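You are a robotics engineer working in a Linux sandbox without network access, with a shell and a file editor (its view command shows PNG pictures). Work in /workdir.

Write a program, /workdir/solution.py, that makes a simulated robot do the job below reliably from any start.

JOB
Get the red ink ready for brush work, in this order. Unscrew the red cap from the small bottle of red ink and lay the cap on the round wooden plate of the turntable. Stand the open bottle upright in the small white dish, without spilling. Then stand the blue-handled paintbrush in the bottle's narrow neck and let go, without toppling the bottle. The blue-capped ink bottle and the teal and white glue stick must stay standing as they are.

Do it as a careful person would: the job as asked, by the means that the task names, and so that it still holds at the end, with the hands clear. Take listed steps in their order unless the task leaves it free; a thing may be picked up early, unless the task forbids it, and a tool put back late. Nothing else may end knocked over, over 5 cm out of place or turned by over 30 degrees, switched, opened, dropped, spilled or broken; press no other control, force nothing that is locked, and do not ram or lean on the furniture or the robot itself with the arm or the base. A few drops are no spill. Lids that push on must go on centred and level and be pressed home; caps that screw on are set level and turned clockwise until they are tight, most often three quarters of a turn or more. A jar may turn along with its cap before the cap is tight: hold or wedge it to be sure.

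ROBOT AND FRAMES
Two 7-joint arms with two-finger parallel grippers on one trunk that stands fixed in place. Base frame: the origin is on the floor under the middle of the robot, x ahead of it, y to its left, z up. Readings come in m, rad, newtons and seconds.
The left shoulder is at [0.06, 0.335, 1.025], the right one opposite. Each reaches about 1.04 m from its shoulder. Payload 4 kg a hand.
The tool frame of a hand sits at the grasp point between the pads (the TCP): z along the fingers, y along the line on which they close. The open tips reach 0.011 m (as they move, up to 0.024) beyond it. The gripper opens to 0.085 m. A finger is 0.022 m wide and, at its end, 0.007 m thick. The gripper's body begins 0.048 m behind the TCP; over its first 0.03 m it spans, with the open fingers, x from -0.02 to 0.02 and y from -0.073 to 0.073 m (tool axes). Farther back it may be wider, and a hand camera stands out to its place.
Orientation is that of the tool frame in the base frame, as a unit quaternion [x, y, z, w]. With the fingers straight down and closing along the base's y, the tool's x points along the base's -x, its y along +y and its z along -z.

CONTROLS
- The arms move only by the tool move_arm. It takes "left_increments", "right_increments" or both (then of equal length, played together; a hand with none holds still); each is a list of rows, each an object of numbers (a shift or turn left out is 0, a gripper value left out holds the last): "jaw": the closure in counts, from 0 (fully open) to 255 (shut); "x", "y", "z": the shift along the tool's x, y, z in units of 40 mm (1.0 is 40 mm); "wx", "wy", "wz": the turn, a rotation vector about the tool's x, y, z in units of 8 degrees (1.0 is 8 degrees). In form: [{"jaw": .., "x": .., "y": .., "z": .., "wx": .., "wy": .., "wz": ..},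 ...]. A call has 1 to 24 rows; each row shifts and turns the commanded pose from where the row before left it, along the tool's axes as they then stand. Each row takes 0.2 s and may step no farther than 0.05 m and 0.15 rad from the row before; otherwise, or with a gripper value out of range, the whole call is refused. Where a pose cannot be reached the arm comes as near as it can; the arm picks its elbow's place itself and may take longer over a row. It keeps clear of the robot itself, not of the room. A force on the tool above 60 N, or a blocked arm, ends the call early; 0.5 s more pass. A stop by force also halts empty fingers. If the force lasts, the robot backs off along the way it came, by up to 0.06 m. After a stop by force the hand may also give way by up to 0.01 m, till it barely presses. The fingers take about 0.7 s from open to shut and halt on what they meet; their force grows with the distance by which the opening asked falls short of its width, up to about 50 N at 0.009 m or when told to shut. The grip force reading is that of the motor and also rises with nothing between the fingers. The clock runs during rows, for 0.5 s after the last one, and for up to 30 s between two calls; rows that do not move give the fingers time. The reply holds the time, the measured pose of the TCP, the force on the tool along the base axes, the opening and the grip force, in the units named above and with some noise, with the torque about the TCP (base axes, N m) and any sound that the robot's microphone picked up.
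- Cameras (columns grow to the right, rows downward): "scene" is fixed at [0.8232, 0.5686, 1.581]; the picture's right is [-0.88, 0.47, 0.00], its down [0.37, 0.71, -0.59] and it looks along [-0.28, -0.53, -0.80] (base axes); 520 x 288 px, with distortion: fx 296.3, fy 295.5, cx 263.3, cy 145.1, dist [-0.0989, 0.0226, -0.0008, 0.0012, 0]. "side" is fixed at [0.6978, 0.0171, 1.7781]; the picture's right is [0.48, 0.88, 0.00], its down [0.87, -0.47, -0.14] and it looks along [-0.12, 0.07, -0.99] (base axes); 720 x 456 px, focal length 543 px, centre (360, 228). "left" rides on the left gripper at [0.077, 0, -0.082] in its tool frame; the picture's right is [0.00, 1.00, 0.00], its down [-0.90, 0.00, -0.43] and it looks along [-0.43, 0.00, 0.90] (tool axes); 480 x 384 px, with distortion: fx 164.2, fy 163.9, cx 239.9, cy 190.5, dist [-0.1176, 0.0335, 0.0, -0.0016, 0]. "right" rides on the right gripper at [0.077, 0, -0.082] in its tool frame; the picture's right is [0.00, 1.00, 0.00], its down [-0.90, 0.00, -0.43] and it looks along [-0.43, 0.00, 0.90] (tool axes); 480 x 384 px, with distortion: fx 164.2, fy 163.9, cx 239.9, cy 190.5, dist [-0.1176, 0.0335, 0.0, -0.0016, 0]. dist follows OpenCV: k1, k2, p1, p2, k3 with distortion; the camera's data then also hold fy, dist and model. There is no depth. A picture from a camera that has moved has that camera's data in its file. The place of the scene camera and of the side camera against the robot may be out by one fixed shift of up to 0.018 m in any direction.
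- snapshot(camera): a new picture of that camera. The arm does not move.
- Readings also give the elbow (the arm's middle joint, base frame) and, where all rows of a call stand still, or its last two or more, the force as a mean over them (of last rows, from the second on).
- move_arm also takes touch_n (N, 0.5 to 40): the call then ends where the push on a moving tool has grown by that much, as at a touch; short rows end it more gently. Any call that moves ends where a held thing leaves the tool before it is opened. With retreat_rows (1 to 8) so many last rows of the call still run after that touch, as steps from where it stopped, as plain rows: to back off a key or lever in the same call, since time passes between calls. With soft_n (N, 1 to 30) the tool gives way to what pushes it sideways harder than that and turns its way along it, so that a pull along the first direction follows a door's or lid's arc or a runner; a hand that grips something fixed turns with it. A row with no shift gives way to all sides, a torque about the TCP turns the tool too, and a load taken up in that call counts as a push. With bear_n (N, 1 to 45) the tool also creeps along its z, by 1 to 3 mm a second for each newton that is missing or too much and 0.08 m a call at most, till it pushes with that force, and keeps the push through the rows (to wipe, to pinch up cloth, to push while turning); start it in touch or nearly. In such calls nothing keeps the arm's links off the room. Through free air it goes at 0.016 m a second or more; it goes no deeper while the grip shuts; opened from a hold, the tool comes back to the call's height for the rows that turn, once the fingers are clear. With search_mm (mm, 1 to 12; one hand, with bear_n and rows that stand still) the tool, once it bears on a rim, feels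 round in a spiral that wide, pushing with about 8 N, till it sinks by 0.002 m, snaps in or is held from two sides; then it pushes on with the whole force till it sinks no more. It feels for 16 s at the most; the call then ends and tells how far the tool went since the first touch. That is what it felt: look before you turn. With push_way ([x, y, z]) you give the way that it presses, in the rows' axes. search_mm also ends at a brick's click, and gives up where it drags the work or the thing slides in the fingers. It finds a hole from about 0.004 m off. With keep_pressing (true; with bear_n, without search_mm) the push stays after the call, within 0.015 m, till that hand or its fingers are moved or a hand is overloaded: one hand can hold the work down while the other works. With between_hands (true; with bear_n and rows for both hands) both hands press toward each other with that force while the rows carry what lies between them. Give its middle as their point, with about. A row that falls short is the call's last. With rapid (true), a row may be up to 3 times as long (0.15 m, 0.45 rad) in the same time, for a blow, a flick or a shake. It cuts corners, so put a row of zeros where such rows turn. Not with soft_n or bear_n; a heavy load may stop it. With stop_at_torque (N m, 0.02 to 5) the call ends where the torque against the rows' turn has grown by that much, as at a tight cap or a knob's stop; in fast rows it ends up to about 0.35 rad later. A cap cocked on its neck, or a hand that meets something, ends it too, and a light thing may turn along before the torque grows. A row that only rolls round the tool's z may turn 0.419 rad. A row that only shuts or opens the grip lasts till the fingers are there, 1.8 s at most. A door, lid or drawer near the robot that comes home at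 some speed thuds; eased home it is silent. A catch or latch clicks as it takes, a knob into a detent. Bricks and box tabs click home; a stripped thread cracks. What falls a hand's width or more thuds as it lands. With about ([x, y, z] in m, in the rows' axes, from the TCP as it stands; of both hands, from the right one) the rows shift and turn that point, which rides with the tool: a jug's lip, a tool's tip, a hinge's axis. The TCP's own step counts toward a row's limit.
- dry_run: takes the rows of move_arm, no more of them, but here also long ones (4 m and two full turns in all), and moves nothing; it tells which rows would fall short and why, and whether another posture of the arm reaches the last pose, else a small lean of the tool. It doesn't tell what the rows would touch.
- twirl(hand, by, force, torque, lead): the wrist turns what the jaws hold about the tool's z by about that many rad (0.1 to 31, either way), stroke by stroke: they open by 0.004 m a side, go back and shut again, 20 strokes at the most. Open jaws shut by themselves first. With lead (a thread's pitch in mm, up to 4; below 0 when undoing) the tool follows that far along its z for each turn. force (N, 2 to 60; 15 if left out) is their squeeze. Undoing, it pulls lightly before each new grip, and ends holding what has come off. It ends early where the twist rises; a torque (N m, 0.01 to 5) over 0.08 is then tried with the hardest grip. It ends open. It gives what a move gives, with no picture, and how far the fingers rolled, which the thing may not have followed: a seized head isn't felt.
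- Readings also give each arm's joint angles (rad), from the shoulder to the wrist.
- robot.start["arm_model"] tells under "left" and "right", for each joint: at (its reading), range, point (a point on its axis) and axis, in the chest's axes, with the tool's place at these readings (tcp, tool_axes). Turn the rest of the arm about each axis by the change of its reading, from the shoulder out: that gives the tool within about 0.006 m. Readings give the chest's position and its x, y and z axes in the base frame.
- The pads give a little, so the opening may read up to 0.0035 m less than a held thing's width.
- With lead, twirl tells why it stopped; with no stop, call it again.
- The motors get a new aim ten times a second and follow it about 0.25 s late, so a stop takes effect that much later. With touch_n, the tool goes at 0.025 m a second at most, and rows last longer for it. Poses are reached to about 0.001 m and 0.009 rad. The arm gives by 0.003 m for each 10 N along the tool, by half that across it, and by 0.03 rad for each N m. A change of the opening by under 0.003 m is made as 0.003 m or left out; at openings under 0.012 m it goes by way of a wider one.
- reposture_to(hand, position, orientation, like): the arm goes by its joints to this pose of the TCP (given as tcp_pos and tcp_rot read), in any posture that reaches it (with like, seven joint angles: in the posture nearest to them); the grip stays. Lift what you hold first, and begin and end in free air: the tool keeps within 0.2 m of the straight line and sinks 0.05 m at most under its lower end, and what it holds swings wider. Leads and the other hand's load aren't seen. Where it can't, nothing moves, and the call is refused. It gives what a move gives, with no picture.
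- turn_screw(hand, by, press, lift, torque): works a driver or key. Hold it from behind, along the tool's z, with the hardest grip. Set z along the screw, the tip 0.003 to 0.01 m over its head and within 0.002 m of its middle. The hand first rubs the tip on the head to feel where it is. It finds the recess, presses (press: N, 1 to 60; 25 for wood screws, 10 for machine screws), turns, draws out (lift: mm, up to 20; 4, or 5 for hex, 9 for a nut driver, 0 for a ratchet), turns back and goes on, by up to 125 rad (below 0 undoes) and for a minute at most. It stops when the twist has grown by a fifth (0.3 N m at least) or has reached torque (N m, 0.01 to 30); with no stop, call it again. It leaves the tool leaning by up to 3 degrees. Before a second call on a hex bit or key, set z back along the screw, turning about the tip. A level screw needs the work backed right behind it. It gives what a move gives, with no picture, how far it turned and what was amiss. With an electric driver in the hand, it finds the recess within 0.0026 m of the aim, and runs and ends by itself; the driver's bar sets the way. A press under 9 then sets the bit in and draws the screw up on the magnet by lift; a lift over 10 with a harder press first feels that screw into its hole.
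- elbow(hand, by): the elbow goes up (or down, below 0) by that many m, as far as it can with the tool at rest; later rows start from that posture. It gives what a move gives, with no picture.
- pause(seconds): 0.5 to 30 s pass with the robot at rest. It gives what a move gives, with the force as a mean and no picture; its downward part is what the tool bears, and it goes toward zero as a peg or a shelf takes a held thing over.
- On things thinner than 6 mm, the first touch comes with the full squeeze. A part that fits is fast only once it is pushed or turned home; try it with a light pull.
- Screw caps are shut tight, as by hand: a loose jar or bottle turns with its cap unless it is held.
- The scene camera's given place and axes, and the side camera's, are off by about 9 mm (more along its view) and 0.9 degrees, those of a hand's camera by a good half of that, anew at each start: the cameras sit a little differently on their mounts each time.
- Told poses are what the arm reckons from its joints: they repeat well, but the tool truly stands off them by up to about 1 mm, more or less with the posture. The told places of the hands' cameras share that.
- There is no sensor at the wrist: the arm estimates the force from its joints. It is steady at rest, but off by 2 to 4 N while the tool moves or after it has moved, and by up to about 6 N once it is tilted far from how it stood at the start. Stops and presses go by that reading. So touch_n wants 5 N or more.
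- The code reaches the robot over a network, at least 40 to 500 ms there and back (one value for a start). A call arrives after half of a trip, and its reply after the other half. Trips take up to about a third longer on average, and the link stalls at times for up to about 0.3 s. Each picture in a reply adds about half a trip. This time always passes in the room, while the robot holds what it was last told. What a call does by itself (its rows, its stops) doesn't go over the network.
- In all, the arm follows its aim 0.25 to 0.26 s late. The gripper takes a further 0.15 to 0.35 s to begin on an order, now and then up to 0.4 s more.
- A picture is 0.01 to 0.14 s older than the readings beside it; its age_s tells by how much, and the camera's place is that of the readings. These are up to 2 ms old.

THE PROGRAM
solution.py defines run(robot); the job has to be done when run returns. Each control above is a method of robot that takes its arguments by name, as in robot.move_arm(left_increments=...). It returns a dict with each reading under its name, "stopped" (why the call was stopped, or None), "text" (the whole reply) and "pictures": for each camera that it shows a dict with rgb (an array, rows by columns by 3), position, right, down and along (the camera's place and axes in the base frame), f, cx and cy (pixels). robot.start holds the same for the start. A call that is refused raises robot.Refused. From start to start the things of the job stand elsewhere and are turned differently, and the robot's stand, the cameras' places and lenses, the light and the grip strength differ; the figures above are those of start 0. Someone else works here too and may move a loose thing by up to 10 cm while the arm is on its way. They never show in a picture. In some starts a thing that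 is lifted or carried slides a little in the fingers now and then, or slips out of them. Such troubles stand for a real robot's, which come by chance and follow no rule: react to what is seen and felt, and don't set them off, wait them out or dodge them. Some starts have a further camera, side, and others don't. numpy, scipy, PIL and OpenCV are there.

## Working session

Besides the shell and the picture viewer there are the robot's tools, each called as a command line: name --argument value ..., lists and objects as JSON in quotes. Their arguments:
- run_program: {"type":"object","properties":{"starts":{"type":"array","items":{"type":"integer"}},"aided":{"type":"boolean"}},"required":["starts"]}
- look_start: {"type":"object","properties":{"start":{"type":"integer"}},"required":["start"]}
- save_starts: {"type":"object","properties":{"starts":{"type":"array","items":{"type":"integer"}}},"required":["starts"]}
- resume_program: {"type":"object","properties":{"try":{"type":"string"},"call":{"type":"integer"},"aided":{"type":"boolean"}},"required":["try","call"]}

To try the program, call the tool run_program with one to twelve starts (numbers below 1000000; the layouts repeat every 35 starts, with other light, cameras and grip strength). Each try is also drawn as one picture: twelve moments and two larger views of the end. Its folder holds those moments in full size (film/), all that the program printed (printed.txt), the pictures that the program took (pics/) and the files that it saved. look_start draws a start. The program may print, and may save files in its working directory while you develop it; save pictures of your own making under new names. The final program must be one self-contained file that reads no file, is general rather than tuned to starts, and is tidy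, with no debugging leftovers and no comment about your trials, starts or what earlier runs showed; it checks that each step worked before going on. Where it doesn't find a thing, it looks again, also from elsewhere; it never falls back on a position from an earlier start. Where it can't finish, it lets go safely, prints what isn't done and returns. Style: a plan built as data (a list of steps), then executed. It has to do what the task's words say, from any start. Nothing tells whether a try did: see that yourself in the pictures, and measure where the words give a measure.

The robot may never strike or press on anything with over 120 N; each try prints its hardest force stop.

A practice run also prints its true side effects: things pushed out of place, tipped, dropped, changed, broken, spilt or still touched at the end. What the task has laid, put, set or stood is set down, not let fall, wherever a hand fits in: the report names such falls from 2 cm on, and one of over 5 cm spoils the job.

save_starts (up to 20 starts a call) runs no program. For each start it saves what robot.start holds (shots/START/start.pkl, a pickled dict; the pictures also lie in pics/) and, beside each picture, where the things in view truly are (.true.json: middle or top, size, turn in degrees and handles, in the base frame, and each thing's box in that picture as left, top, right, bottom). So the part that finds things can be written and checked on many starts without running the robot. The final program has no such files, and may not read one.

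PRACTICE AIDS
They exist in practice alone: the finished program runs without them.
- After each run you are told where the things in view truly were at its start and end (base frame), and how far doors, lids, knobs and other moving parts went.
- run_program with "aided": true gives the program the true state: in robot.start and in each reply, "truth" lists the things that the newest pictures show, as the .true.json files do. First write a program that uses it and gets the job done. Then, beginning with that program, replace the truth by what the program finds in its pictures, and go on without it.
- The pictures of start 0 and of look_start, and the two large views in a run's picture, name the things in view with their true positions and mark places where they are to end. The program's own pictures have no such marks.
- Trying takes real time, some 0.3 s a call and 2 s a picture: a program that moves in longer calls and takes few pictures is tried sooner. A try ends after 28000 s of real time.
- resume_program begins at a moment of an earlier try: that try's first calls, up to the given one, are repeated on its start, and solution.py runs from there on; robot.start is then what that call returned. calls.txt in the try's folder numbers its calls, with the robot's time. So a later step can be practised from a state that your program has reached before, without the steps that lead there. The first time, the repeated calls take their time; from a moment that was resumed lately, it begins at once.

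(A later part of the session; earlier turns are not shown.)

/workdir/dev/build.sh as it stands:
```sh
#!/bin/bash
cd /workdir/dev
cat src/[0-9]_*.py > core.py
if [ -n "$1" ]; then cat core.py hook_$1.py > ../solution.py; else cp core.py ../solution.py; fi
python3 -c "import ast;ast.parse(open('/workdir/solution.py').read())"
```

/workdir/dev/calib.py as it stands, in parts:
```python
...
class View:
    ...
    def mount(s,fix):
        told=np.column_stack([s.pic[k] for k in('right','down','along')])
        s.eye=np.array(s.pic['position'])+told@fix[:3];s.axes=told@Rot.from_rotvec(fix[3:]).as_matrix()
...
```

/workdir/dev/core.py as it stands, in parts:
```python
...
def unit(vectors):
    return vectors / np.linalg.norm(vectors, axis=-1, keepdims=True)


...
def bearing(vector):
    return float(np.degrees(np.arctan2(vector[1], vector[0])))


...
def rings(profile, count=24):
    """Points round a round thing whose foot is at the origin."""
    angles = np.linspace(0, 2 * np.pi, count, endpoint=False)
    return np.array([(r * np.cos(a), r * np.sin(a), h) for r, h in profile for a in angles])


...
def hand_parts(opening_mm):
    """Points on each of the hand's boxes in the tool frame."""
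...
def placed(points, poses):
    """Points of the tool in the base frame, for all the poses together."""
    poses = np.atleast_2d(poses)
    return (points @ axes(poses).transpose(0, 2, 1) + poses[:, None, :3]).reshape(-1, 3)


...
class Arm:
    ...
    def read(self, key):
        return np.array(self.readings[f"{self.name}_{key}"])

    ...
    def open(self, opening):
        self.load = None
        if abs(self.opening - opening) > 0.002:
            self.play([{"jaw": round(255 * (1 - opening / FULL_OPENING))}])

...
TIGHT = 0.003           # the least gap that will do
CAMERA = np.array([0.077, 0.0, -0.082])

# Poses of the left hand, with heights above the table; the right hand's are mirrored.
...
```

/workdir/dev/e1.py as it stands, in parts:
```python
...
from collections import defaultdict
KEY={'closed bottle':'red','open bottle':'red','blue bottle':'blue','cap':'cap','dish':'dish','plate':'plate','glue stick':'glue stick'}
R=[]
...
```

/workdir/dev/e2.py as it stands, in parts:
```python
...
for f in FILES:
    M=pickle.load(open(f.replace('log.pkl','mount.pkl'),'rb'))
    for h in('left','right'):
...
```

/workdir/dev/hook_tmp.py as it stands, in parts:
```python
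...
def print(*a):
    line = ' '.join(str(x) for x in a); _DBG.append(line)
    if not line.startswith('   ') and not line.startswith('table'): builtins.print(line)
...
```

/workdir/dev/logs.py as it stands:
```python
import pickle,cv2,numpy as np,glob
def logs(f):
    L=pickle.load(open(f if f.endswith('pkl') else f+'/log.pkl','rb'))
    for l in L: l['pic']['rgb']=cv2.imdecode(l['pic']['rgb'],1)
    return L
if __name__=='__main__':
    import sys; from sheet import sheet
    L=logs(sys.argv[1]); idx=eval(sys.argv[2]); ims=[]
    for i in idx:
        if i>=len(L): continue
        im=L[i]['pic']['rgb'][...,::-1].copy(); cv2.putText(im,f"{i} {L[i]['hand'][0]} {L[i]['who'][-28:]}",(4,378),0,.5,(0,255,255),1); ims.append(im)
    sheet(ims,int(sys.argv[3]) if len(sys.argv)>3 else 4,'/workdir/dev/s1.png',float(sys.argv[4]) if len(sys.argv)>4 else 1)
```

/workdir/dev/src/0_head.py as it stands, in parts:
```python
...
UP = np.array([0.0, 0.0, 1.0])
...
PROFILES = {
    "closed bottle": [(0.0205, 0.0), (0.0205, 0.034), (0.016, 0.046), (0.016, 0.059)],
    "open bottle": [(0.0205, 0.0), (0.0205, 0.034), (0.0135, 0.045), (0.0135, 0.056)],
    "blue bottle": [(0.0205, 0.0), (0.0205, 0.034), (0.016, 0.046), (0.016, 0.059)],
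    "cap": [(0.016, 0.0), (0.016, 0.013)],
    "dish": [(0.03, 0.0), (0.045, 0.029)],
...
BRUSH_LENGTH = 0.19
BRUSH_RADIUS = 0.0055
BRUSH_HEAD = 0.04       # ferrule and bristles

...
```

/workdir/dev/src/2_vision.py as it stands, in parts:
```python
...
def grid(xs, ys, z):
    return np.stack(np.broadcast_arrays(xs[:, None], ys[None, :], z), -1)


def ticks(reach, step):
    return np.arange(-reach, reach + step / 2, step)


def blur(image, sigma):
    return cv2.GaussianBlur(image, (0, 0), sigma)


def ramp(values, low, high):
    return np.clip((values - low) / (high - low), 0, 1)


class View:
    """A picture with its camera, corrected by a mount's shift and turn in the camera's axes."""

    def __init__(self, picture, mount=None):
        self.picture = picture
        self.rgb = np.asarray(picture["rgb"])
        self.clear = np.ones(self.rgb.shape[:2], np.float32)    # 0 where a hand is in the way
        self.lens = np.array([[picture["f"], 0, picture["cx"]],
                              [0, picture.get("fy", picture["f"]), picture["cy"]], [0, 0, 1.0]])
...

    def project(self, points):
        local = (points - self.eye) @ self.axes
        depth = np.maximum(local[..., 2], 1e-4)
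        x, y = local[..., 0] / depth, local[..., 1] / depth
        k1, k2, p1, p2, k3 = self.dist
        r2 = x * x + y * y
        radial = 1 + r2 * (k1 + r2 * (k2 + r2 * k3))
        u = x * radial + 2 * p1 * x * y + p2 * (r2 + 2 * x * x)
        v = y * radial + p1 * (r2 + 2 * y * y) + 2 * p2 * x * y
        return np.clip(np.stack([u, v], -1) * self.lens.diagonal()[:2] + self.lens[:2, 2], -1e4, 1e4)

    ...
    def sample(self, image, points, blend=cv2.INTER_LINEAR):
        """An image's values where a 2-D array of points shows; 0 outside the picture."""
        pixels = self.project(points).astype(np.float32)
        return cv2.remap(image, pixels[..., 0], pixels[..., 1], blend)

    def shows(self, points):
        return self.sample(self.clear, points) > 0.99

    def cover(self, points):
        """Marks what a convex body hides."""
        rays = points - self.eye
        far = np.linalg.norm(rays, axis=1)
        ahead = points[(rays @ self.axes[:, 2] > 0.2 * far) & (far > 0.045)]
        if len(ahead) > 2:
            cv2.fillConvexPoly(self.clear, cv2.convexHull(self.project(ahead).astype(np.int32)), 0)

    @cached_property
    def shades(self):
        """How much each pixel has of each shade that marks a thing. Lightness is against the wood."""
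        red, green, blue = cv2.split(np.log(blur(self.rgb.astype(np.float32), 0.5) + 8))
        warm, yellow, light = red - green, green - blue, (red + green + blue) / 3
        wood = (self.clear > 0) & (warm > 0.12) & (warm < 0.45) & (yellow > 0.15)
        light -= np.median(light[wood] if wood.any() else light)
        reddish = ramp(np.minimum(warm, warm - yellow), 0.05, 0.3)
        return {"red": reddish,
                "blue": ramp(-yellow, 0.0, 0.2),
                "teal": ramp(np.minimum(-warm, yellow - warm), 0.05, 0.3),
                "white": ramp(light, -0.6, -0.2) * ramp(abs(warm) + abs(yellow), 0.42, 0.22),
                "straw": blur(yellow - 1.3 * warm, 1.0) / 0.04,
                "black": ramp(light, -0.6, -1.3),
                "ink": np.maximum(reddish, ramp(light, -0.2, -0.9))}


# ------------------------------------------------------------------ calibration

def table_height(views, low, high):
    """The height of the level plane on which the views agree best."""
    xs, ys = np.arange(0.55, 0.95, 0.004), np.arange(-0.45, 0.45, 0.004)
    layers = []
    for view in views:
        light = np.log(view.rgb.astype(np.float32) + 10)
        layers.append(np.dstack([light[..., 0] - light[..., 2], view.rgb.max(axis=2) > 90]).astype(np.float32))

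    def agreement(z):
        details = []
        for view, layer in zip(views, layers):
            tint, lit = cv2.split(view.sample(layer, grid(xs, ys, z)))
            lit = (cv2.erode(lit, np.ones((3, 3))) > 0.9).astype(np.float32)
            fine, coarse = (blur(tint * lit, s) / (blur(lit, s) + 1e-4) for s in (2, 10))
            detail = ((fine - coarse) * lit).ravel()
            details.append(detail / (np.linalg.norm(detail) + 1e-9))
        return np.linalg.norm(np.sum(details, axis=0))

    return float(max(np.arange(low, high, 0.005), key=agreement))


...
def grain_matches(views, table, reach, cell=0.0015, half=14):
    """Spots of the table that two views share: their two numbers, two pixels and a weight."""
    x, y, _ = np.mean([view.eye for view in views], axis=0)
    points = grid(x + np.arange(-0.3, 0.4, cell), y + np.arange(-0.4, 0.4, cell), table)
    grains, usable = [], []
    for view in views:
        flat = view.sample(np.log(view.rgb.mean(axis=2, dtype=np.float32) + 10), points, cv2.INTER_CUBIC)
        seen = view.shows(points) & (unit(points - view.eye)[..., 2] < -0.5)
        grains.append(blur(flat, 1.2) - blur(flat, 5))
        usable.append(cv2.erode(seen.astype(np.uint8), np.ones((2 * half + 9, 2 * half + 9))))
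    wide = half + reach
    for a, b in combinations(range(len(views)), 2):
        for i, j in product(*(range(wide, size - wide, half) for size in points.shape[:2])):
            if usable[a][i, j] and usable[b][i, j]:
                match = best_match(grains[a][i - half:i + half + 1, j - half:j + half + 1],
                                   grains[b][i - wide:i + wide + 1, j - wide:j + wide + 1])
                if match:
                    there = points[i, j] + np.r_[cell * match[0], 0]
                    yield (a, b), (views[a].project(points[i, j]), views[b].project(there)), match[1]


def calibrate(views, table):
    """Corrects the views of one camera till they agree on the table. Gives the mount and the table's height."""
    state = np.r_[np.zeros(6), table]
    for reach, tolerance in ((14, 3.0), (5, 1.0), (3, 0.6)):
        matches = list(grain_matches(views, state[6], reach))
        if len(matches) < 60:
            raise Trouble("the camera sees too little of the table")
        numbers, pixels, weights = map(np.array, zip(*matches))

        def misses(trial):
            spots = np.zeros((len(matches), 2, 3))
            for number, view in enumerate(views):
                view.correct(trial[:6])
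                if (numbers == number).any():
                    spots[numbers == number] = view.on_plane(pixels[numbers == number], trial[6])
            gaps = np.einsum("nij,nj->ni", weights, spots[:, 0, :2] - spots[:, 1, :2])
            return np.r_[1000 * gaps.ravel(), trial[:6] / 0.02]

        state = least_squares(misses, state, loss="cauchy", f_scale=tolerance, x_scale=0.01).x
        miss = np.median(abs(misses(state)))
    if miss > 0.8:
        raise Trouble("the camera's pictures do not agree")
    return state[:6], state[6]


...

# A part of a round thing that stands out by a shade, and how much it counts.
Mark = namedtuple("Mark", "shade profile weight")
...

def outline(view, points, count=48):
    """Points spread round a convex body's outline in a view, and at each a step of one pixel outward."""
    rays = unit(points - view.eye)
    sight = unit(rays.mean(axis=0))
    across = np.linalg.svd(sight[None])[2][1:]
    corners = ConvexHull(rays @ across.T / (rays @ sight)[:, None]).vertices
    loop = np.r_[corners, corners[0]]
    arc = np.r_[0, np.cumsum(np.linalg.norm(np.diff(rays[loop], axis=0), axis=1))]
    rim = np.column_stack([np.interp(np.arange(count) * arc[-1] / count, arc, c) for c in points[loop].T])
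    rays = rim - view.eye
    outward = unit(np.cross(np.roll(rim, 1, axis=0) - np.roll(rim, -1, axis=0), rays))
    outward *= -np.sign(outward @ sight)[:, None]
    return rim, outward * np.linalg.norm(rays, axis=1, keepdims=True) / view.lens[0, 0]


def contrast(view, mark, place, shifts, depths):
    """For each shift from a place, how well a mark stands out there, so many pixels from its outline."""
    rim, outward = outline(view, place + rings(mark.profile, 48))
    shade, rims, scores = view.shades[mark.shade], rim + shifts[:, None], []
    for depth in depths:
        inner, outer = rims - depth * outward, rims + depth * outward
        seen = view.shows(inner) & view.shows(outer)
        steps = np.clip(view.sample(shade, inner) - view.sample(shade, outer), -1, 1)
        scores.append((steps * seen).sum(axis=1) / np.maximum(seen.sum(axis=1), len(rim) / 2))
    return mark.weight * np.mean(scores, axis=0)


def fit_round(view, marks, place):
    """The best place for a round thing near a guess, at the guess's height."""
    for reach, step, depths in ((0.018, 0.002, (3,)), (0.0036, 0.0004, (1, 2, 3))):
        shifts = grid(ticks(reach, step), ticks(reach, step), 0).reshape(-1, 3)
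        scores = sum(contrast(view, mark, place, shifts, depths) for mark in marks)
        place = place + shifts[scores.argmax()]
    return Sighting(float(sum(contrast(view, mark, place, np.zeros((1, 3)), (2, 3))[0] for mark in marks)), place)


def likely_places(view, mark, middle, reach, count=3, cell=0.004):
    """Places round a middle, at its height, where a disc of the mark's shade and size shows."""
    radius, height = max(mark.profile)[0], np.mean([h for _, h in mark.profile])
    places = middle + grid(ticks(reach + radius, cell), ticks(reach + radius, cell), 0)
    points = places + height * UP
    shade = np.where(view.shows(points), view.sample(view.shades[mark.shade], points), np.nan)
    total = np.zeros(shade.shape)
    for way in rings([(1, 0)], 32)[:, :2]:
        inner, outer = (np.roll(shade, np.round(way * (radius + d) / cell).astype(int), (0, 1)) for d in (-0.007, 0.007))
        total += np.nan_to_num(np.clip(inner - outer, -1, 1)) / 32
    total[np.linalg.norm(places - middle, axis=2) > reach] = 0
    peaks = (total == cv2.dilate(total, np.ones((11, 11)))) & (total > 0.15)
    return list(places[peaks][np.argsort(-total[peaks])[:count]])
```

```bash
cd /workdir/dev && python3 - <<'E'
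v=open('src/2_vision.py').read()
a=v.index('class View:'); b=v.index('    def project(self')
v=v[:a]+'''# A camera's corrections: a shift in the base frame, its mount's shift and turn in its own axes,
# and its colour cast.
Camera = namedtuple("Camera", "shift mount cast", defaults=(np.zeros(3), np.zeros(6), np.zeros(2)))

CAMERA = np.array([0.077, 0.0, -0.082])     # in the tool frame
WOOD = np.array([0.26, 0.33])               # the logarithms of red over green and green over blue


class View:
    """A picture with its corrected camera."""

    def __init__(self, picture, camera=Camera()):
        self.picture = picture
        self.logs = np.log(np.asarray(picture["rgb"], np.float32) + 8)
        self.clear = np.ones(self.logs.shape[:2], np.float32)   # 0 where a hand is in the way
        self.lens = np.array([[picture["f"], 0, picture["cx"]],
                              [0, picture.get("fy", picture["f"]), picture["cy"]], [0, 0, 1.0]])
        self.dist = np.array(picture.get("dist", np.zeros(5)), float)
        self.correct(camera)

    def correct(self, camera):
        told = np.column_stack([self.picture[key] for key in ("right", "down", "along")])
        self.eye = self.picture["position"] + camera.shift + told @ camera.mount[:3]
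        self.axes = told @ Rotation.from_rotvec(camera.mount[3:]).as_matrix()
        self.cast = camera.cast

    def slant(self, point):
        """How far from straight down a point is seen."""
        return np.degrees(np.arccos(unit(self.eye - point)[..., 2]))

'''+v[b:]
a=v.index('    @cached_property\n    def shades'); b=v.index('# ------------------------------------------------------------------ calibration')
v=v[:a]+'''    @cached_property
    def wood(self):
        """The logarithms of red, green and blue that the wood has in this picture."""
        wooden = (self.clear > 0) & (self.logs[..., 0] - self.logs[..., 2] > 0.25)
        return np.median(self.logs[wooden] if wooden.any() else self.logs[0], axis=0)

    @cached_property
    def shades(self):
        """How much each pixel has of each shade that marks a thing. A step of 1 is a clear edge."""
        red, green, blue = cv2.split(blur(self.logs, 0.5))
        warm, yellow = red - green - float(self.cast[0]), green - blue - float(self.cast[1])
        light = (red + green + blue) / 3 - self.wood.mean()
        bluish = ramp(-yellow, 0.0, 0.2)
        return {"red": ramp(np.minimum(warm, warm - yellow), 0.05, 0.3),
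                "blue": bluish,
                "teal": ramp(np.minimum(-warm, yellow - warm), 0.05, 0.3),
                "white": ramp(light, -0.6, -0.2) * ramp(abs(warm) + abs(yellow), 0.42, 0.22),
                "straw": blur(yellow - 1.3 * warm, 1.0) / 0.04,
                "ink": -light / 0.4 * (1 - ramp(-yellow, 0.15, 0.35))}


'''+v[b:]
v=v.replace('''    layers = []
    for view in views:
        light = np.log(view.rgb.astype(np.float32) + 10)
        layers.append(np.dstack([light[..., 0] - light[..., 2], view.rgb.max(axis=2) > 90]).astype(np.float32))
''','''    layers = [np.dstack([view.logs[..., 0] - view.logs[..., 2], view.logs.max(axis=2) > 4.6]) for view in views]
''')
v=v.replace("view.sample(np.log(view.rgb.mean(axis=2, dtype=np.float32) + 10), points, cv2.INTER_CUBIC)","view.sample(view.logs.mean(axis=2), points, cv2.INTER_CUBIC)")
v=v.replace("(unit(points - view.eye)[..., 2] < -0.5)","(view.slant(points) < 60)")
v=v.replace('''def calibrate(views, table):
    """Corrects the views of one camera till they agree on the table. Gives the mount and the table's height."""
    state = np.r_[np.zeros(6), table]
''','''def calibrate(views, poses, table):
    """Corrects a hand's views from these poses till they agree on the table. Gives the camera and
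    the table's height."""
    shift = np.mean(placed(CAMERA[None], poses) - [view.picture["position"] for view in views], axis=0)
    cast = -np.diff(np.mean([view.wood for view in views], axis=0)) - WOOD
    state = np.r_[np.zeros(6), table]
''')
v=v.replace("view.correct(trial[:6])","view.correct(Camera(shift, trial[:6], cast))")
v=v.replace("    return state[:6], state[6]\n","    return Camera(shift, state[:6], cast), state[6]\n")
a=v.index('# A part of a round thing that'); b=v.index('def outline(view')
v=v[:a]+'''# A part of a round thing that stands out by a shade, and the most slant at which it shows.
Mark = namedtuple("Mark", "shade profile slant", defaults=(62,))
Sighting = namedtuple("Sighting", "score place")

CAP_ON = [(0.016, 0.046), (0.016, 0.059)]
MARKS = {
    "closed bottle": [Mark("red", CAP_ON)],
    "blue bottle": [Mark("blue", CAP_ON)],
    "cap": [Mark("red", PROFILES["cap"])],
    "glue stick": [Mark("teal", [(0.0125, 0.062), (0.0125, 0.097)])],
    "dish": [Mark("white", PROFILES["dish"])],
    "plate": [Mark("straw", [(0.106, 0.036), (0.106, 0.045)])],
    "open bottle": [Mark("ink", [(0.019, 0.012), (0.019, 0.034)], 50), Mark("ink", [(0.0105, 0.047)], 22)],
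}


'''+v[b:]
v=v.replace("    return mark.weight * np.mean(scores, axis=0)\n","    return np.mean(scores, axis=0)\n")
a=v.index('def fit_round')
v=v[:a]+'''def fit_round(view, marks, place):
    """The best place for a round thing near a guess, at the guess's height."""
    marks = [mark for mark in marks if view.slant(place + mark.profile[-1][1] * UP) < mark.slant]
    if not marks:
        return Sighting(0.0, place)
    for reach, step, depths in ((0.018, 0.002, (3,)), (0.0036, 0.0004, (1, 2, 3)), (0, 1, (2, 3))):
        shifts = grid(ticks(reach, step), ticks(reach, step), 0).reshape(-1, 3)
        scores = np.mean([contrast(view, mark, place, shifts, depths) for mark in marks], axis=0)
        place = place + shifts[scores.argmax()]
    return Sighting(float(scores.max()), place)


def likely_discs(view, mark, middle, reach, count=3, cell=0.004):
    """The points, level with a middle and within reach of it, most like the middle of a mark."""
    radius = max(mark.profile)[0]
    points = middle + grid(ticks(reach + radius, cell), ticks(reach + radius, cell), 0)
    shade = np.where(view.shows(points), view.sample(view.shades[mark.shade], points), np.nan)
    total = np.zeros(shade.shape)
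    for way in rings([(1 / cell, 0)], 32)[:, :2]:
        inner, outer = (np.roll(shade, np.round(way * (radius + d)).astype(int), (0, 1)) for d in (-0.007, 0.007))
        total += np.nan_to_num(np.clip(inner - outer, -1, 1)) / 32
    total[(np.linalg.norm(points - middle, axis=2) > reach) | (view.slant(points) > mark.slant)] = 0
    peaks = (total == cv2.dilate(total, np.ones((11, 11)))) & (total > 0.15)
    return points[peaks][np.argsort(-total[peaks])[:count]]


# ------------------------------------------------------------------ finding the brush

# A straight blue handle: where it begins, the way toward its other end, how clear that
# beginning is, how white it is before it, and how much of a whole handle follows.
Handle = namedtuple("Handle", "collar way step ferrule length")


def blue_lines(view, middle, plane, reach, cell=0.0015):
    """Thin blue lines on the plane through a middle that two unit vectors span, as (point, way)."""
    flat = grid(ticks(reach, cell), ticks(reach, cell), 0)[..., :2]
    points = middle + flat @ plane
    blue = view.sample(view.shades["blue"], points) * view.shows(points)
    thin = cv2.morphologyEx(blue, cv2.MORPH_TOPHAT, cv2.getStructuringElement(cv2.MORPH_ELLIPSE, (13, 13)))
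    count, labels = cv2.connectedComponents((thin > 0.25).astype(np.uint8))
    spots, weights, labels = flat[labels > 0], thin[labels > 0], labels[labels > 0]
    for label in range(1, count):
        on_line = labels == label
        if on_line.sum() * cell ** 2 < 1e-4:
            continue
        for _ in range(3):
            centre = np.average(spots[on_line], axis=0, weights=weights[on_line])
            spreads, (across, along) = (a.T for a in np.linalg.eigh(np.cov(spots[on_line].T, aweights=weights[on_line])))
            on_line = (abs((spots - centre) @ across) < 0.007) & (abs((spots - centre) @ along) < 0.11)
            if spreads[1] < 0.008 ** 2 or on_line.sum() < 20:
                break
        else:
            yield middle + centre @ plane, along @ plane


def find_handles(view, middle, plane, reach):
    """Each blue line on a plane, read both ways as the brush's handle."""
    for point, along in blue_lines(view, middle, plane, reach):
        for way in (along, -along):
            line = point + ticks(0.16, 0.001)[:, None] * way
            strip = line[:, None] + ticks(0.002, 0.002)[:, None] * np.cross(way, np.cross(*plane))
            seen = view.shows(strip).all(axis=1)

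            def mean(shade, first, last):
                """A shade's mean from so many to so many millimetres on; NaN where little of that shows."""
                sums = [np.roll(np.convolve(values, np.ones(last - first), "same"), -(first + last) // 2)
                        for values in (view.sample(view.shades[shade], strip).mean(axis=1) * seen, seen)]
                return sums[0] / np.where(sums[1] >= min(last - first, 60) * 0.7, sums[1], np.nan)

            steps = np.nan_to_num(mean("blue", 0, 14) - mean("blue", -14, 0))[:161]
            at = steps.argmax()
            yield Handle(line[at], way, steps[at], *np.nan_to_num([mean("white", -26, -4)[at], mean("blue", 0, 130)[at]]))


def brush_from(collar, way):
    """The brush's tip and end."""
    return collar + np.outer([-BRUSH_HEAD, BRUSH_LENGTH - BRUSH_HEAD], way)

'''
open('src/2_vision.py','w').write(v)
h=open('src/0_head.py').read()
h=h.replace("BRUSH_HEAD = 0.04       # ferrule and bristles","BRUSH_HEAD = 0.05       # ferrule and bristles")
open('src/0_head.py','w').write(h)
j=open('src/4_job.py').read()
j=j.replace("CAMERA = np.array([0.077, 0.0, -0.082])\n","")
open('src/4_job.py','w').write(j)
E
./build.sh aided; cd ..; rm runs/*/mount.pkl; cat > dev/data.py <<'E'
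import sys; sys.path.insert(0,'/workdir/dev')
from core import *; from logs import logs; import glob,pickle,os
np.set_printoptions(suppress=True,precision=4,linewidth=200)
CENTRE={'red':.028,'blue':.028,'cap':.0065,'dish':.015,'plate':.038,'glue stick':.048}
KEY={'closed bottle':'red','open bottle':'red','blue bottle':'blue','cap':'cap','dish':'dish','plate':'plate','glue stick':'glue stick','brush':'brush'}
def pose_of(l):
    x,y,z=l['frame'].T; return np.r_[l['place'],bearing(y)+90,np.degrees(np.arctan2(x[2],-z[2]))]
def mkview(l,camera=Camera()):
    v=View(l['pic'],camera); v.rgb=l['pic']['rgb']
    for part in hand_parts(round(1000*l['opening'])): v.cover(l['place']+part@l['frame'].T)
    if l['load'] and l['load'][0]!='brush': v.cover(l['place']+l['load'][3]@l['frame'].T)
    pose,op,ld=l['other']
    for part in hand_parts(round(1000*op)): v.cover(placed(part,pose))
    return v
def mounts(f,L):
    c=f.replace('log.pkl','mount.pkl')
    if os.path.exists(c): return {h:(Camera(*m[0]),m[1]) for h,m in pickle.load(open(c,'rb')).items()}
    M={}
    for h in('right','left'):
        P=[l for l in L if l['hand']==h and 'survey' in l['who']][:5]
        M[h]=calibrate([mkview(l) for l in P],np.array([pose_of(l) for l in P]),.77)
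    pickle.dump({h:(tuple(m[0]),m[1]) for h,m in M.items()},open(c,'wb')); return M
def load(f):
    L=logs(f); M=mounts(f,L)
    for l in L: l['view']=mkview(l,M[l['hand']][0])
    return L,np.mean([M[h][1] for h in M])
def true(l,name):
    t=l['ids'].get(KEY[name])
    if t is None: return None
    c=np.array(t['centre'])
    if name!='brush': return c-UP*CENTRE[KEY[name]]
    a=np.radians(t['yaw']+90-2.9);d=np.array([np.cos(a),np.sin(a),0]); return np.array([c+.095*d,c-.095*d])
FILES=sorted(glob.glob('/workdir/runs/01[345]*/log.pkl'))
E
python3 dev/e1.py | grep -v "blue\|glue"; cat > dev/e6.py <<'E'
from data import *
np.set_printoptions(precision=2)
for f in FILES[:9]:
    L,z=load(f); out=[]
    for i,l in enumerate(L):
        if 'brush' not in l['ids'] or abs(l['ids']['brush']['tilt']-91)>3 or not('survey' in l['who'] or 'take_brush' in l['who']): continue
        T=true(l,'brush'); v=l['view']
        H=list(find_handles(v,np.array([.7,0,.755]),np.eye(3)[:2],.5))
        s=f"{i}({v.slant(T.mean(0)):.0f}):"
        for h in H:
            if h.step<.3: continue
            e=np.abs(brush_from(h.collar,h.way)-T).max()*1000
            s+=f" {'*%.1f'%e if e<20 else 'r' if np.abs(brush_from(h.collar,h.way)[::-1]-T).max()<.08 else 'X'}[{h.step*10:.0f} {h.ferrule*10:.0f} {h.length*10:.0f}]"
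        if s[-1]!=':': out.append(s)
    print(f[14:25],'  '.join(out))
E
time python3 dev/e6.py
```

```text
closed bottle  0-20 n= 71 err 50/90/max [1.2 1.9 6.2] radial -0.1 score min/10/50 [0.67 0.83 0.95]
closed bottle  20-40 n= 89 err 50/90/max [1.7 3.4 7.8] radial -0.7 score min/10/50 [0.76 0.93 0.98]
closed bottle  40-55 n= 49 err 50/90/max [1.7 4.3 5.3] radial -1.6 score min/10/50 [0.75 0.95 0.99]
closed bottle  55-65 n=  3 err 50/90/max [1.5 6.2 7.4] radial 0.6 score min/10/50 [0.68 0.73 0.95]
cap            0-20 n=  2 err 50/90/max [1. 1. 1.] radial -0.4 score min/10/50 [1. 1. 1.]
cap            20-40 n= 25 err 50/90/max [1.2 3.1 5.7] radial 1.0 score min/10/50 [1. 1. 1.]
cap            40-55 n= 11 err 50/90/max [1.4 2.7 3.8] radial -0.0 score min/10/50 [1. 1. 1.]
cap            55-65 n=  5 err 50/90/max [1.9 8.6 8.6] radial 0.6 score min/10/50 [0.   0.   0.94]
cap            65-90 n=  9 err 50/90/max [8.6 8.6 8.6] radial -2.7 score min/10/50 [0. 0. 0.]
dish           0-20 n= 51 err 50/90/max [1.  2.3 6.2] radial -0.6 score min/10/50 [0.93 0.95 1.  ]
dish           20-40 n=146 err 50/90/max [1.7 3.4 8.8] radial -1.3 score min/10/50 [0.77 0.88 0.99]
dish           40-55 n= 55 err 50/90/max [2.2 5.4 7.6] radial -1.3 score min/10/50 [0.42 0.7  0.98]
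dish           55-65 n= 32 err 50/90/max [ 6.   8.6 13.3] radial 0.5 score min/10/50 [0.   0.   0.71]
dish           65-90 n=  3 err 50/90/max [8.6 8.6 8.6] radial -0.6 score min/10/50 [0. 0. 0.]
plate          0-20 n=  3 err 50/90/max [5.  5.3 5.4] radial -2.7 score min/10/50 [0.85 0.85 0.86]
plate          20-40 n= 54 err 50/90/max [ 4.3  6.3 11.9] radial -3.7 score min/10/50 [0.71 0.77 0.89]
plate          40-55 n= 21 err 50/90/max [5.4 7.8 9.5] radial -5.2 score min/10/50 [0.82 0.85 0.91]
plate          55-65 n= 20 err 50/90/max [ 8.6 14.1 19.4] radial -7.6 score min/10/50 [0.   0.   0.84]
plate          65-90 n= 49 err 50/90/max [8.6 8.6 8.6] radial -3.6 score min/10/50 [0. 0. 0.]
open bottle    0-20 n= 59 err 50/90/max [ 1.4  5.4 15.5] radial 1.2 score min/10/50 [0.49 0.69 0.79]
open bottle    20-40 n= 72 err 50/90/max [ 3.5  7.8 15.9] radial -3.1 score min/10/50 [0.34 0.67 0.84]
open bottle    40-55 n=  3 err 50/90/max [8.6 8.6 8.6] radial 6.5 score min/10/50 [0. 0. 0.]
open bottle    55-65 n= 10 err 50/90/max [8.6 8.6 8.6] radial 7.3 score min/10/50 [0. 0. 0.]
013_start26 0(39): r[8 5 9] X[9 0 3] X[8 0 4] X[9 0 3] X[9 1 3]  1(45): *10.0[9 9 9] r[6 0 9] X[9 0 3] X[9 0 2]  3(30): *11.1[9 9 10]  4(10): *12.9[9 9 10] X[7 0 2] X[7 0 2]  5(60): *4.5[9 10 10]  7(54): *8.0[9 8 9] r[6 0 9] X[9 1 3] X[9 5 3]  8(58): *8.4[9 9 10] r[9 0 10]  25(18): *12.2[9 10 10] r[3 0 10] X[9 0 3] X[9 0 3]  26(13): *12.2[10 10 9] X[10 0 3] X[10 0 3]
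013_start4/ 0(39): *9.5[8 0 9] r[5 2 9]  1(40): r[4 1 8] X[8 0 2] X[9 0 3]  2(37): X[7 0 2] X[8 0 4]  3(21): *11.9[9 9 10]  4(4): *11.8[9 9 10] X[9 0 4] X[9 0 2]  5(59): *5.9[9 10 10] r[7 10 9]  7(51): *11.0[9 9 8] r[4 1 8] X[9 0 2] X[9 0 2]  8(55): *8.9[9 8 10] r[9 0 10] X[9 1 3] X[9 4 3]  25(18): *11.3[9 10 10] X[9 0 3] X[9 0 3]  26(14): *11.3[10 10 10] X[10 0 3] X[9 0 3]
014_start10 0(29): *9.7[9 10 10] r[7 0 9] X[9 0 4] X[9 0 7]  1(31): *11.9[9 9 10] r[8 0 10] X[7 3 2] X[7 0 2]  3(14): *11.5[9 10 10]  5(55): *9.9[9 9 10] r[8 10 10] X[9 8 2]  7(45): *9.3[9 9 9] r[6 0 9] X[9 0 2] X[9 0 2]  8(52): *10.1[9 10 10] r[8 0 10] X[9 2 3] X[9 3 3]
014_start11 0(27): *9.7[9 10 10] r[7 0 9] X[9 0 2] X[8 0 3]  1(38): *11.9[8 10 9] X[7 0 1] X[6 1 1]  5(58): *5.9[9 10 10]  7(51): *10.2[9 10 10] r[7 0 10] X[9 2 2] X[9 2 2]  8(56): *8.8[9 10 10] r[9 0 10] X[9 7 3] X[9 4 3]  25(8): *11.3[9 10 10] X[9 0 3] X[9 0 3]  26(4): *11.2[9 10 9] X[9 0 3] X[9 0 3]
014_start12 0(34): *10.3[9 10 9] r[6 1 9] X[9 0 3] X[8 0 5]  1(38): *11.0[7 0 8] r[4 4 8] X[8 0 1] X[9 0 2]  3(22): *13.3[9 9 10]  4(9): *15.1[9 10 0]  5(58): *8.7[9 9 10] r[9 0 10]  7(50): *9.6[9 8 9] r[6 0 9] X[9 0 2] X[9 1 2]  8(55): *9.8[9 9 10] r[9 0 10] X[9 4 3] X[9 6 3]  9(62): X[5 9 0] X[5 0 1]  30(17): *11.8[9 10 10] X[9 0 3] X[9 0 3]  31(13): *11.6[9 10 10] X[9 0 3] X[9 0 3]
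014_start13 0(21): *10.0[9 10 10] r[8 0 10] X[9 0 3] X[9 0 3]  1(30): *11.2[9 9 10] X[9 3 1] X[4 0 1] X[3 0 3]  3(19): *10.5[9 10 10]  5(56): *8.5[9 10 10]  7(47): *9.5[9 10 9] r[7 0 9] X[9 1 2] X[9 1 2]  8(54): *9.3[9 10 10] X[9 4 3] X[9 2 3]  21(19): *11.1[9 10 10] X[9 0 3] X[9 0 3]  22(15): *10.8[9 10 10] X[10 0 3] X[10 0 3]
014_start14 0(37): r[7 6 9] X[9 0 2] X[8 0 4]  1(44): X[9 0 2] X[9 0 2] X[9 0 5] X[9 0 7]  2(43): X[9 0 0]  3(30): *9.3[9 10 10]  4(11): *12.0[9 10 10] X[9 0 3] X[7 3 3]  5(62): *1.6[9 10 10]  7(54): *10.0[8 9 9] r[4 0 9] X[9 1 3] X[9 3 3]  8(59): X[9 7 2] X[9 5 2]  25(18): *10.3[9 10 10] X[9 0 3] X[9 0 3]  26(15): *10.2[9 10 10] X[9 0 3] X[9 0 3]
014_start2/ 0(35): *8.8[9 10 10] r[7 3 9] X[9 0 3] X[9 0 3]  1(40): *9.5[9 8 9] r[5 0 9] X[8 0 1] X[9 0 2]  3(22): *10.0[9 9 10]  4(11): *13.3[9 9 10]  5(60): *6.8[9 10 10]  7(51): *7.8[9 8 10] r[8 0 10] X[9 0 3] X[9 2 3]  8(56): *8.3[9 9 10] r[9 0 10] X[9 3 3] X[9 4 3]  25(18): *12.4[9 10 10] r[9 0 10] X[10 0 3] X[9 0 3]  26(13): *12.6[9 10 10] X[9 0 2] X[9 0 2]
014_start3/ 0(34): *10.1[9 10 10] r[7 1 9] X[9 0 3] X[9 0 3]  1(39): *10.5[9 9 9] r[7 0 9] X[8 0 1] X[9 0 2]  3(22): *12.2[9 9 10]  4(10): *12.7[9 9 10]  5(59): *10.4[9 10 10] X[9 0 6] X[8 10 8]  7(50): *9.9[9 10 9] r[4 1 9] X[9 0 2] X[9 1 2]  8(55): *10.9[9 9 10] r[9 0 10] X[9 5 3] X[9 6 3]  29(17): *10.5[9 10 10] r[6 0 10] X[9 0 3] X[9 0 3]  30(12): *10.7[9 10 10] X[9 0 3] X[10 0 3]
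real	0m10.078s
user	0m9.797s
sys	0m0.703s
```

```bash
cd /workdir && sed -i 's/+90-2.9/+90+2.9/' dev/data.py && cat > dev/e7.py <<'E'
from data import *
from collections import defaultdict
R=pickle.load(open('dev/e1.pkl','rb'))
G=defaultdict(list)
for r in R:
    if r['held'] or r['score']==0: continue
    w=r['who']; n=r['name']
    if n=='open bottle' or (n=='closed bottle' and ('bring' in w or 'unscrew' in w)) or (n=='dish' and 'stand_bottle' in w) or (n in('cap','plate') and 'lay_cap' in w): G[n,w,r['hand']].append(r)
for k,Q in sorted(G.items()):
    e=np.array([np.linalg.norm(r['err']) for r in Q]); sc=np.array([r['score'] for r in Q])
    w=Q[e.argmax()]
    print(f"{k[0]:13s} {k[1][-42:]:42s} {k[2][0]} n={len(Q):2d} sl {np.median([r['slant'] for r in Q]):.0f} vis {np.min([r['vis'] for r in Q]):.2f} err {np.percentile(e,[50,90,100]).round(1)} rad {np.median([r['rad'] for r in Q]):.1f} sc {np.percentile(sc,[0,50]).round(2)} {w['f'][14:25]}:{w['i']}")
E
python3 dev/e7.py
```

```text
cap           stays<set_down<lay_cap                     l n=14 sl 23 vis 1.00 err [1.7 3.2 4.4] rad 1.5 sc [1. 1.] 014_start5/:19
closed bottle stays<close_in<take<bring_bottle           l n=30 sl 3 vis 1.00 err [1.2 1.9 6.2] rad -0.3 sc [0.9  0.95] 014_start5/:11
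closed bottle stays<close_in<take<unscrew_cap            r n=30 sl 47 vis 1.00 err [1.8 4.3 4.7] rad -1.8 sc [0.98 0.99] 014_start2/:14
closed bottle stays<set_down<bring_bottle                l n=15 sl 7 vis 1.00 err [1.  1.5 6.2] rad 0.6 sc [0.88 0.95] 014_start5/:13
closed bottle take<bring_bottle                          l n=15 sl 11 vis 0.58 err [1.  1.3 6.1] rad -0.1 sc [0.67 0.84] 014_start5/:12
closed bottle take<unscrew_cap                           r n=15 sl 36 vis 0.83 err [1.2 4.  4.2] rad -1.2 sc [0.98 1.  ] 014_start10:16
closed bottle unscrew_cap                                l n=18 sl 22 vis 0.56 err [2.3 3.4 3.5] rad 0.4 sc [0.84 0.94] 014_start10:19
dish          stays<close_in<take<stand_bottle           l n=22 sl 36 vis 0.25 err [1.9 3.5 4.2] rad -1.2 sc [0.54 0.99] 015_start10:21
dish          stays<set_down<stand_bottle                l n=28 sl 11 vis 0.46 err [0.9 1.9 6.7] rad 0.3 sc [0.94 0.99] 014_start5/:23
dish          take<stand_bottle                          l n= 8 sl 47 vis 0.33 err [2.5 3.8 4. ] rad -1.0 sc [0.59 0.93] 014_start5/:22
dish          watch<seek<close_in<take<stand_bottle      l n= 1 sl 16 vis 0.90 err [0.6 0.6 0.6] rad -0.5 sc [1. 1.] 014_start12:24
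open bottle   stand_brush                                l n=30 sl 32 vis 1.00 err [ 3.   5.3 12.2] rad -2.6 sc [0.47 0.75] 013_start4/:28
open bottle   stays<close_in<take<stand_bottle           l n=31 sl 8 vis 1.00 err [1.2 2.3 5.8] rad 0.6 sc [0.49 0.79] 014_start5/:21
open bottle   stays<set_down<stand_bottle                l n=14 sl 11 vis 1.00 err [1.4 2.1 6.4] rad 1.0 sc [0.87 0.95] 014_start5/:24
open bottle   stays<stand_brush                          r n=14 sl 34 vis 0.90 err [3.5 4.5 5.8] rad -3.4 sc [0.77 0.84] 014_start14:28
open bottle   take<stand_bottle                          l n=15 sl 17 vis 0.62 err [3.8 6.8 7.9] rad 3.4 sc [0.57 0.69] 014_start7/:22
open bottle   watch<seek<close_in<take<stand_bottle      l n= 1 sl 22 vis 1.00 err [3.3 3.3 3.3] rad -1.8 sc [0.78 0.78] 014_start12:24
open bottle   watch<stand_brush                          l n=14 sl 32 vis 1.00 err [ 4.6 12.  15.9] rad -3.9 sc [0.34 0.95] 014_start13:23
open bottle   watch<withdraw                             l n=12 sl 28 vis 1.00 err [ 4.1  9.9 15.5] rad -3.5 sc [0.73 0.87] 014_start13:27
plate         stays<set_down<lay_cap                     l n=28 sl 27 vis 0.65 err [3.5 4.9 7. ] rad -3.5 sc [0.71 0.89] 014_start5/:18
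```

```bash
cd /workdir && cat > dev/e8.py <<'E'
from data import *
np.set_printoptions(precision=1)
f=[f for f in FILES if 'start5' in f][0]
L=logs(f)
P=L[5:10]
for z in(.73,.75,.77,.79):
    V=[mkview(l) for l in P]
    c,t=calibrate(V,np.array([pose_of(l) for l in P]),z)
    m=list(grain_matches(V,t,3))
    from collections import Counter
    print(z,c.mount*1000,c.shift*1000,round(t,4),len(m),sorted(Counter(x[0] for x in m).items()))
E
python3 dev/e8.py;  python3 dev/logs.py runs/014_start5 "range(5,10)" 3 1
```

```text
0.73 [ 8.2  6.   0.9 -3.3  1.9  1. ] [0.6 0.1 0.7] 0.7526 700 [((0, 1), 60), ((0, 2), 54), ((0, 3), 99), ((0, 4), 6), ((1, 2), 62), ((1, 3), 75), ((1, 4), 24), ((2, 3), 161), ((2, 4), 53), ((3, 4), 106)]
0.75 [ 8.2  6.1  0.9 -3.3  1.9  1. ] [0.6 0.1 0.7] 0.7526 696 [((0, 1), 59), ((0, 2), 54), ((0, 3), 99), ((0, 4), 6), ((1, 2), 62), ((1, 3), 74), ((1, 4), 23), ((2, 3), 161), ((2, 4), 53), ((3, 4), 105)]
0.77 [  1.5   4.4   0.4 -25.7  18.1  15. ] [0.6 0.1 0.7] 0.7894 195 [((1, 2), 41), ((1, 3), 26), ((1, 4), 10), ((2, 3), 48), ((2, 4), 12), ((3, 4), 58)]
0.79 [  1.6   4.5   0.4 -25.4  17.7  15.2] [0.6 0.1 0.7] 0.7896 197 [((1, 2), 40), ((1, 3), 25), ((1, 4), 11), ((2, 3), 49), ((2, 4), 12), ((3, 4), 60)]
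```

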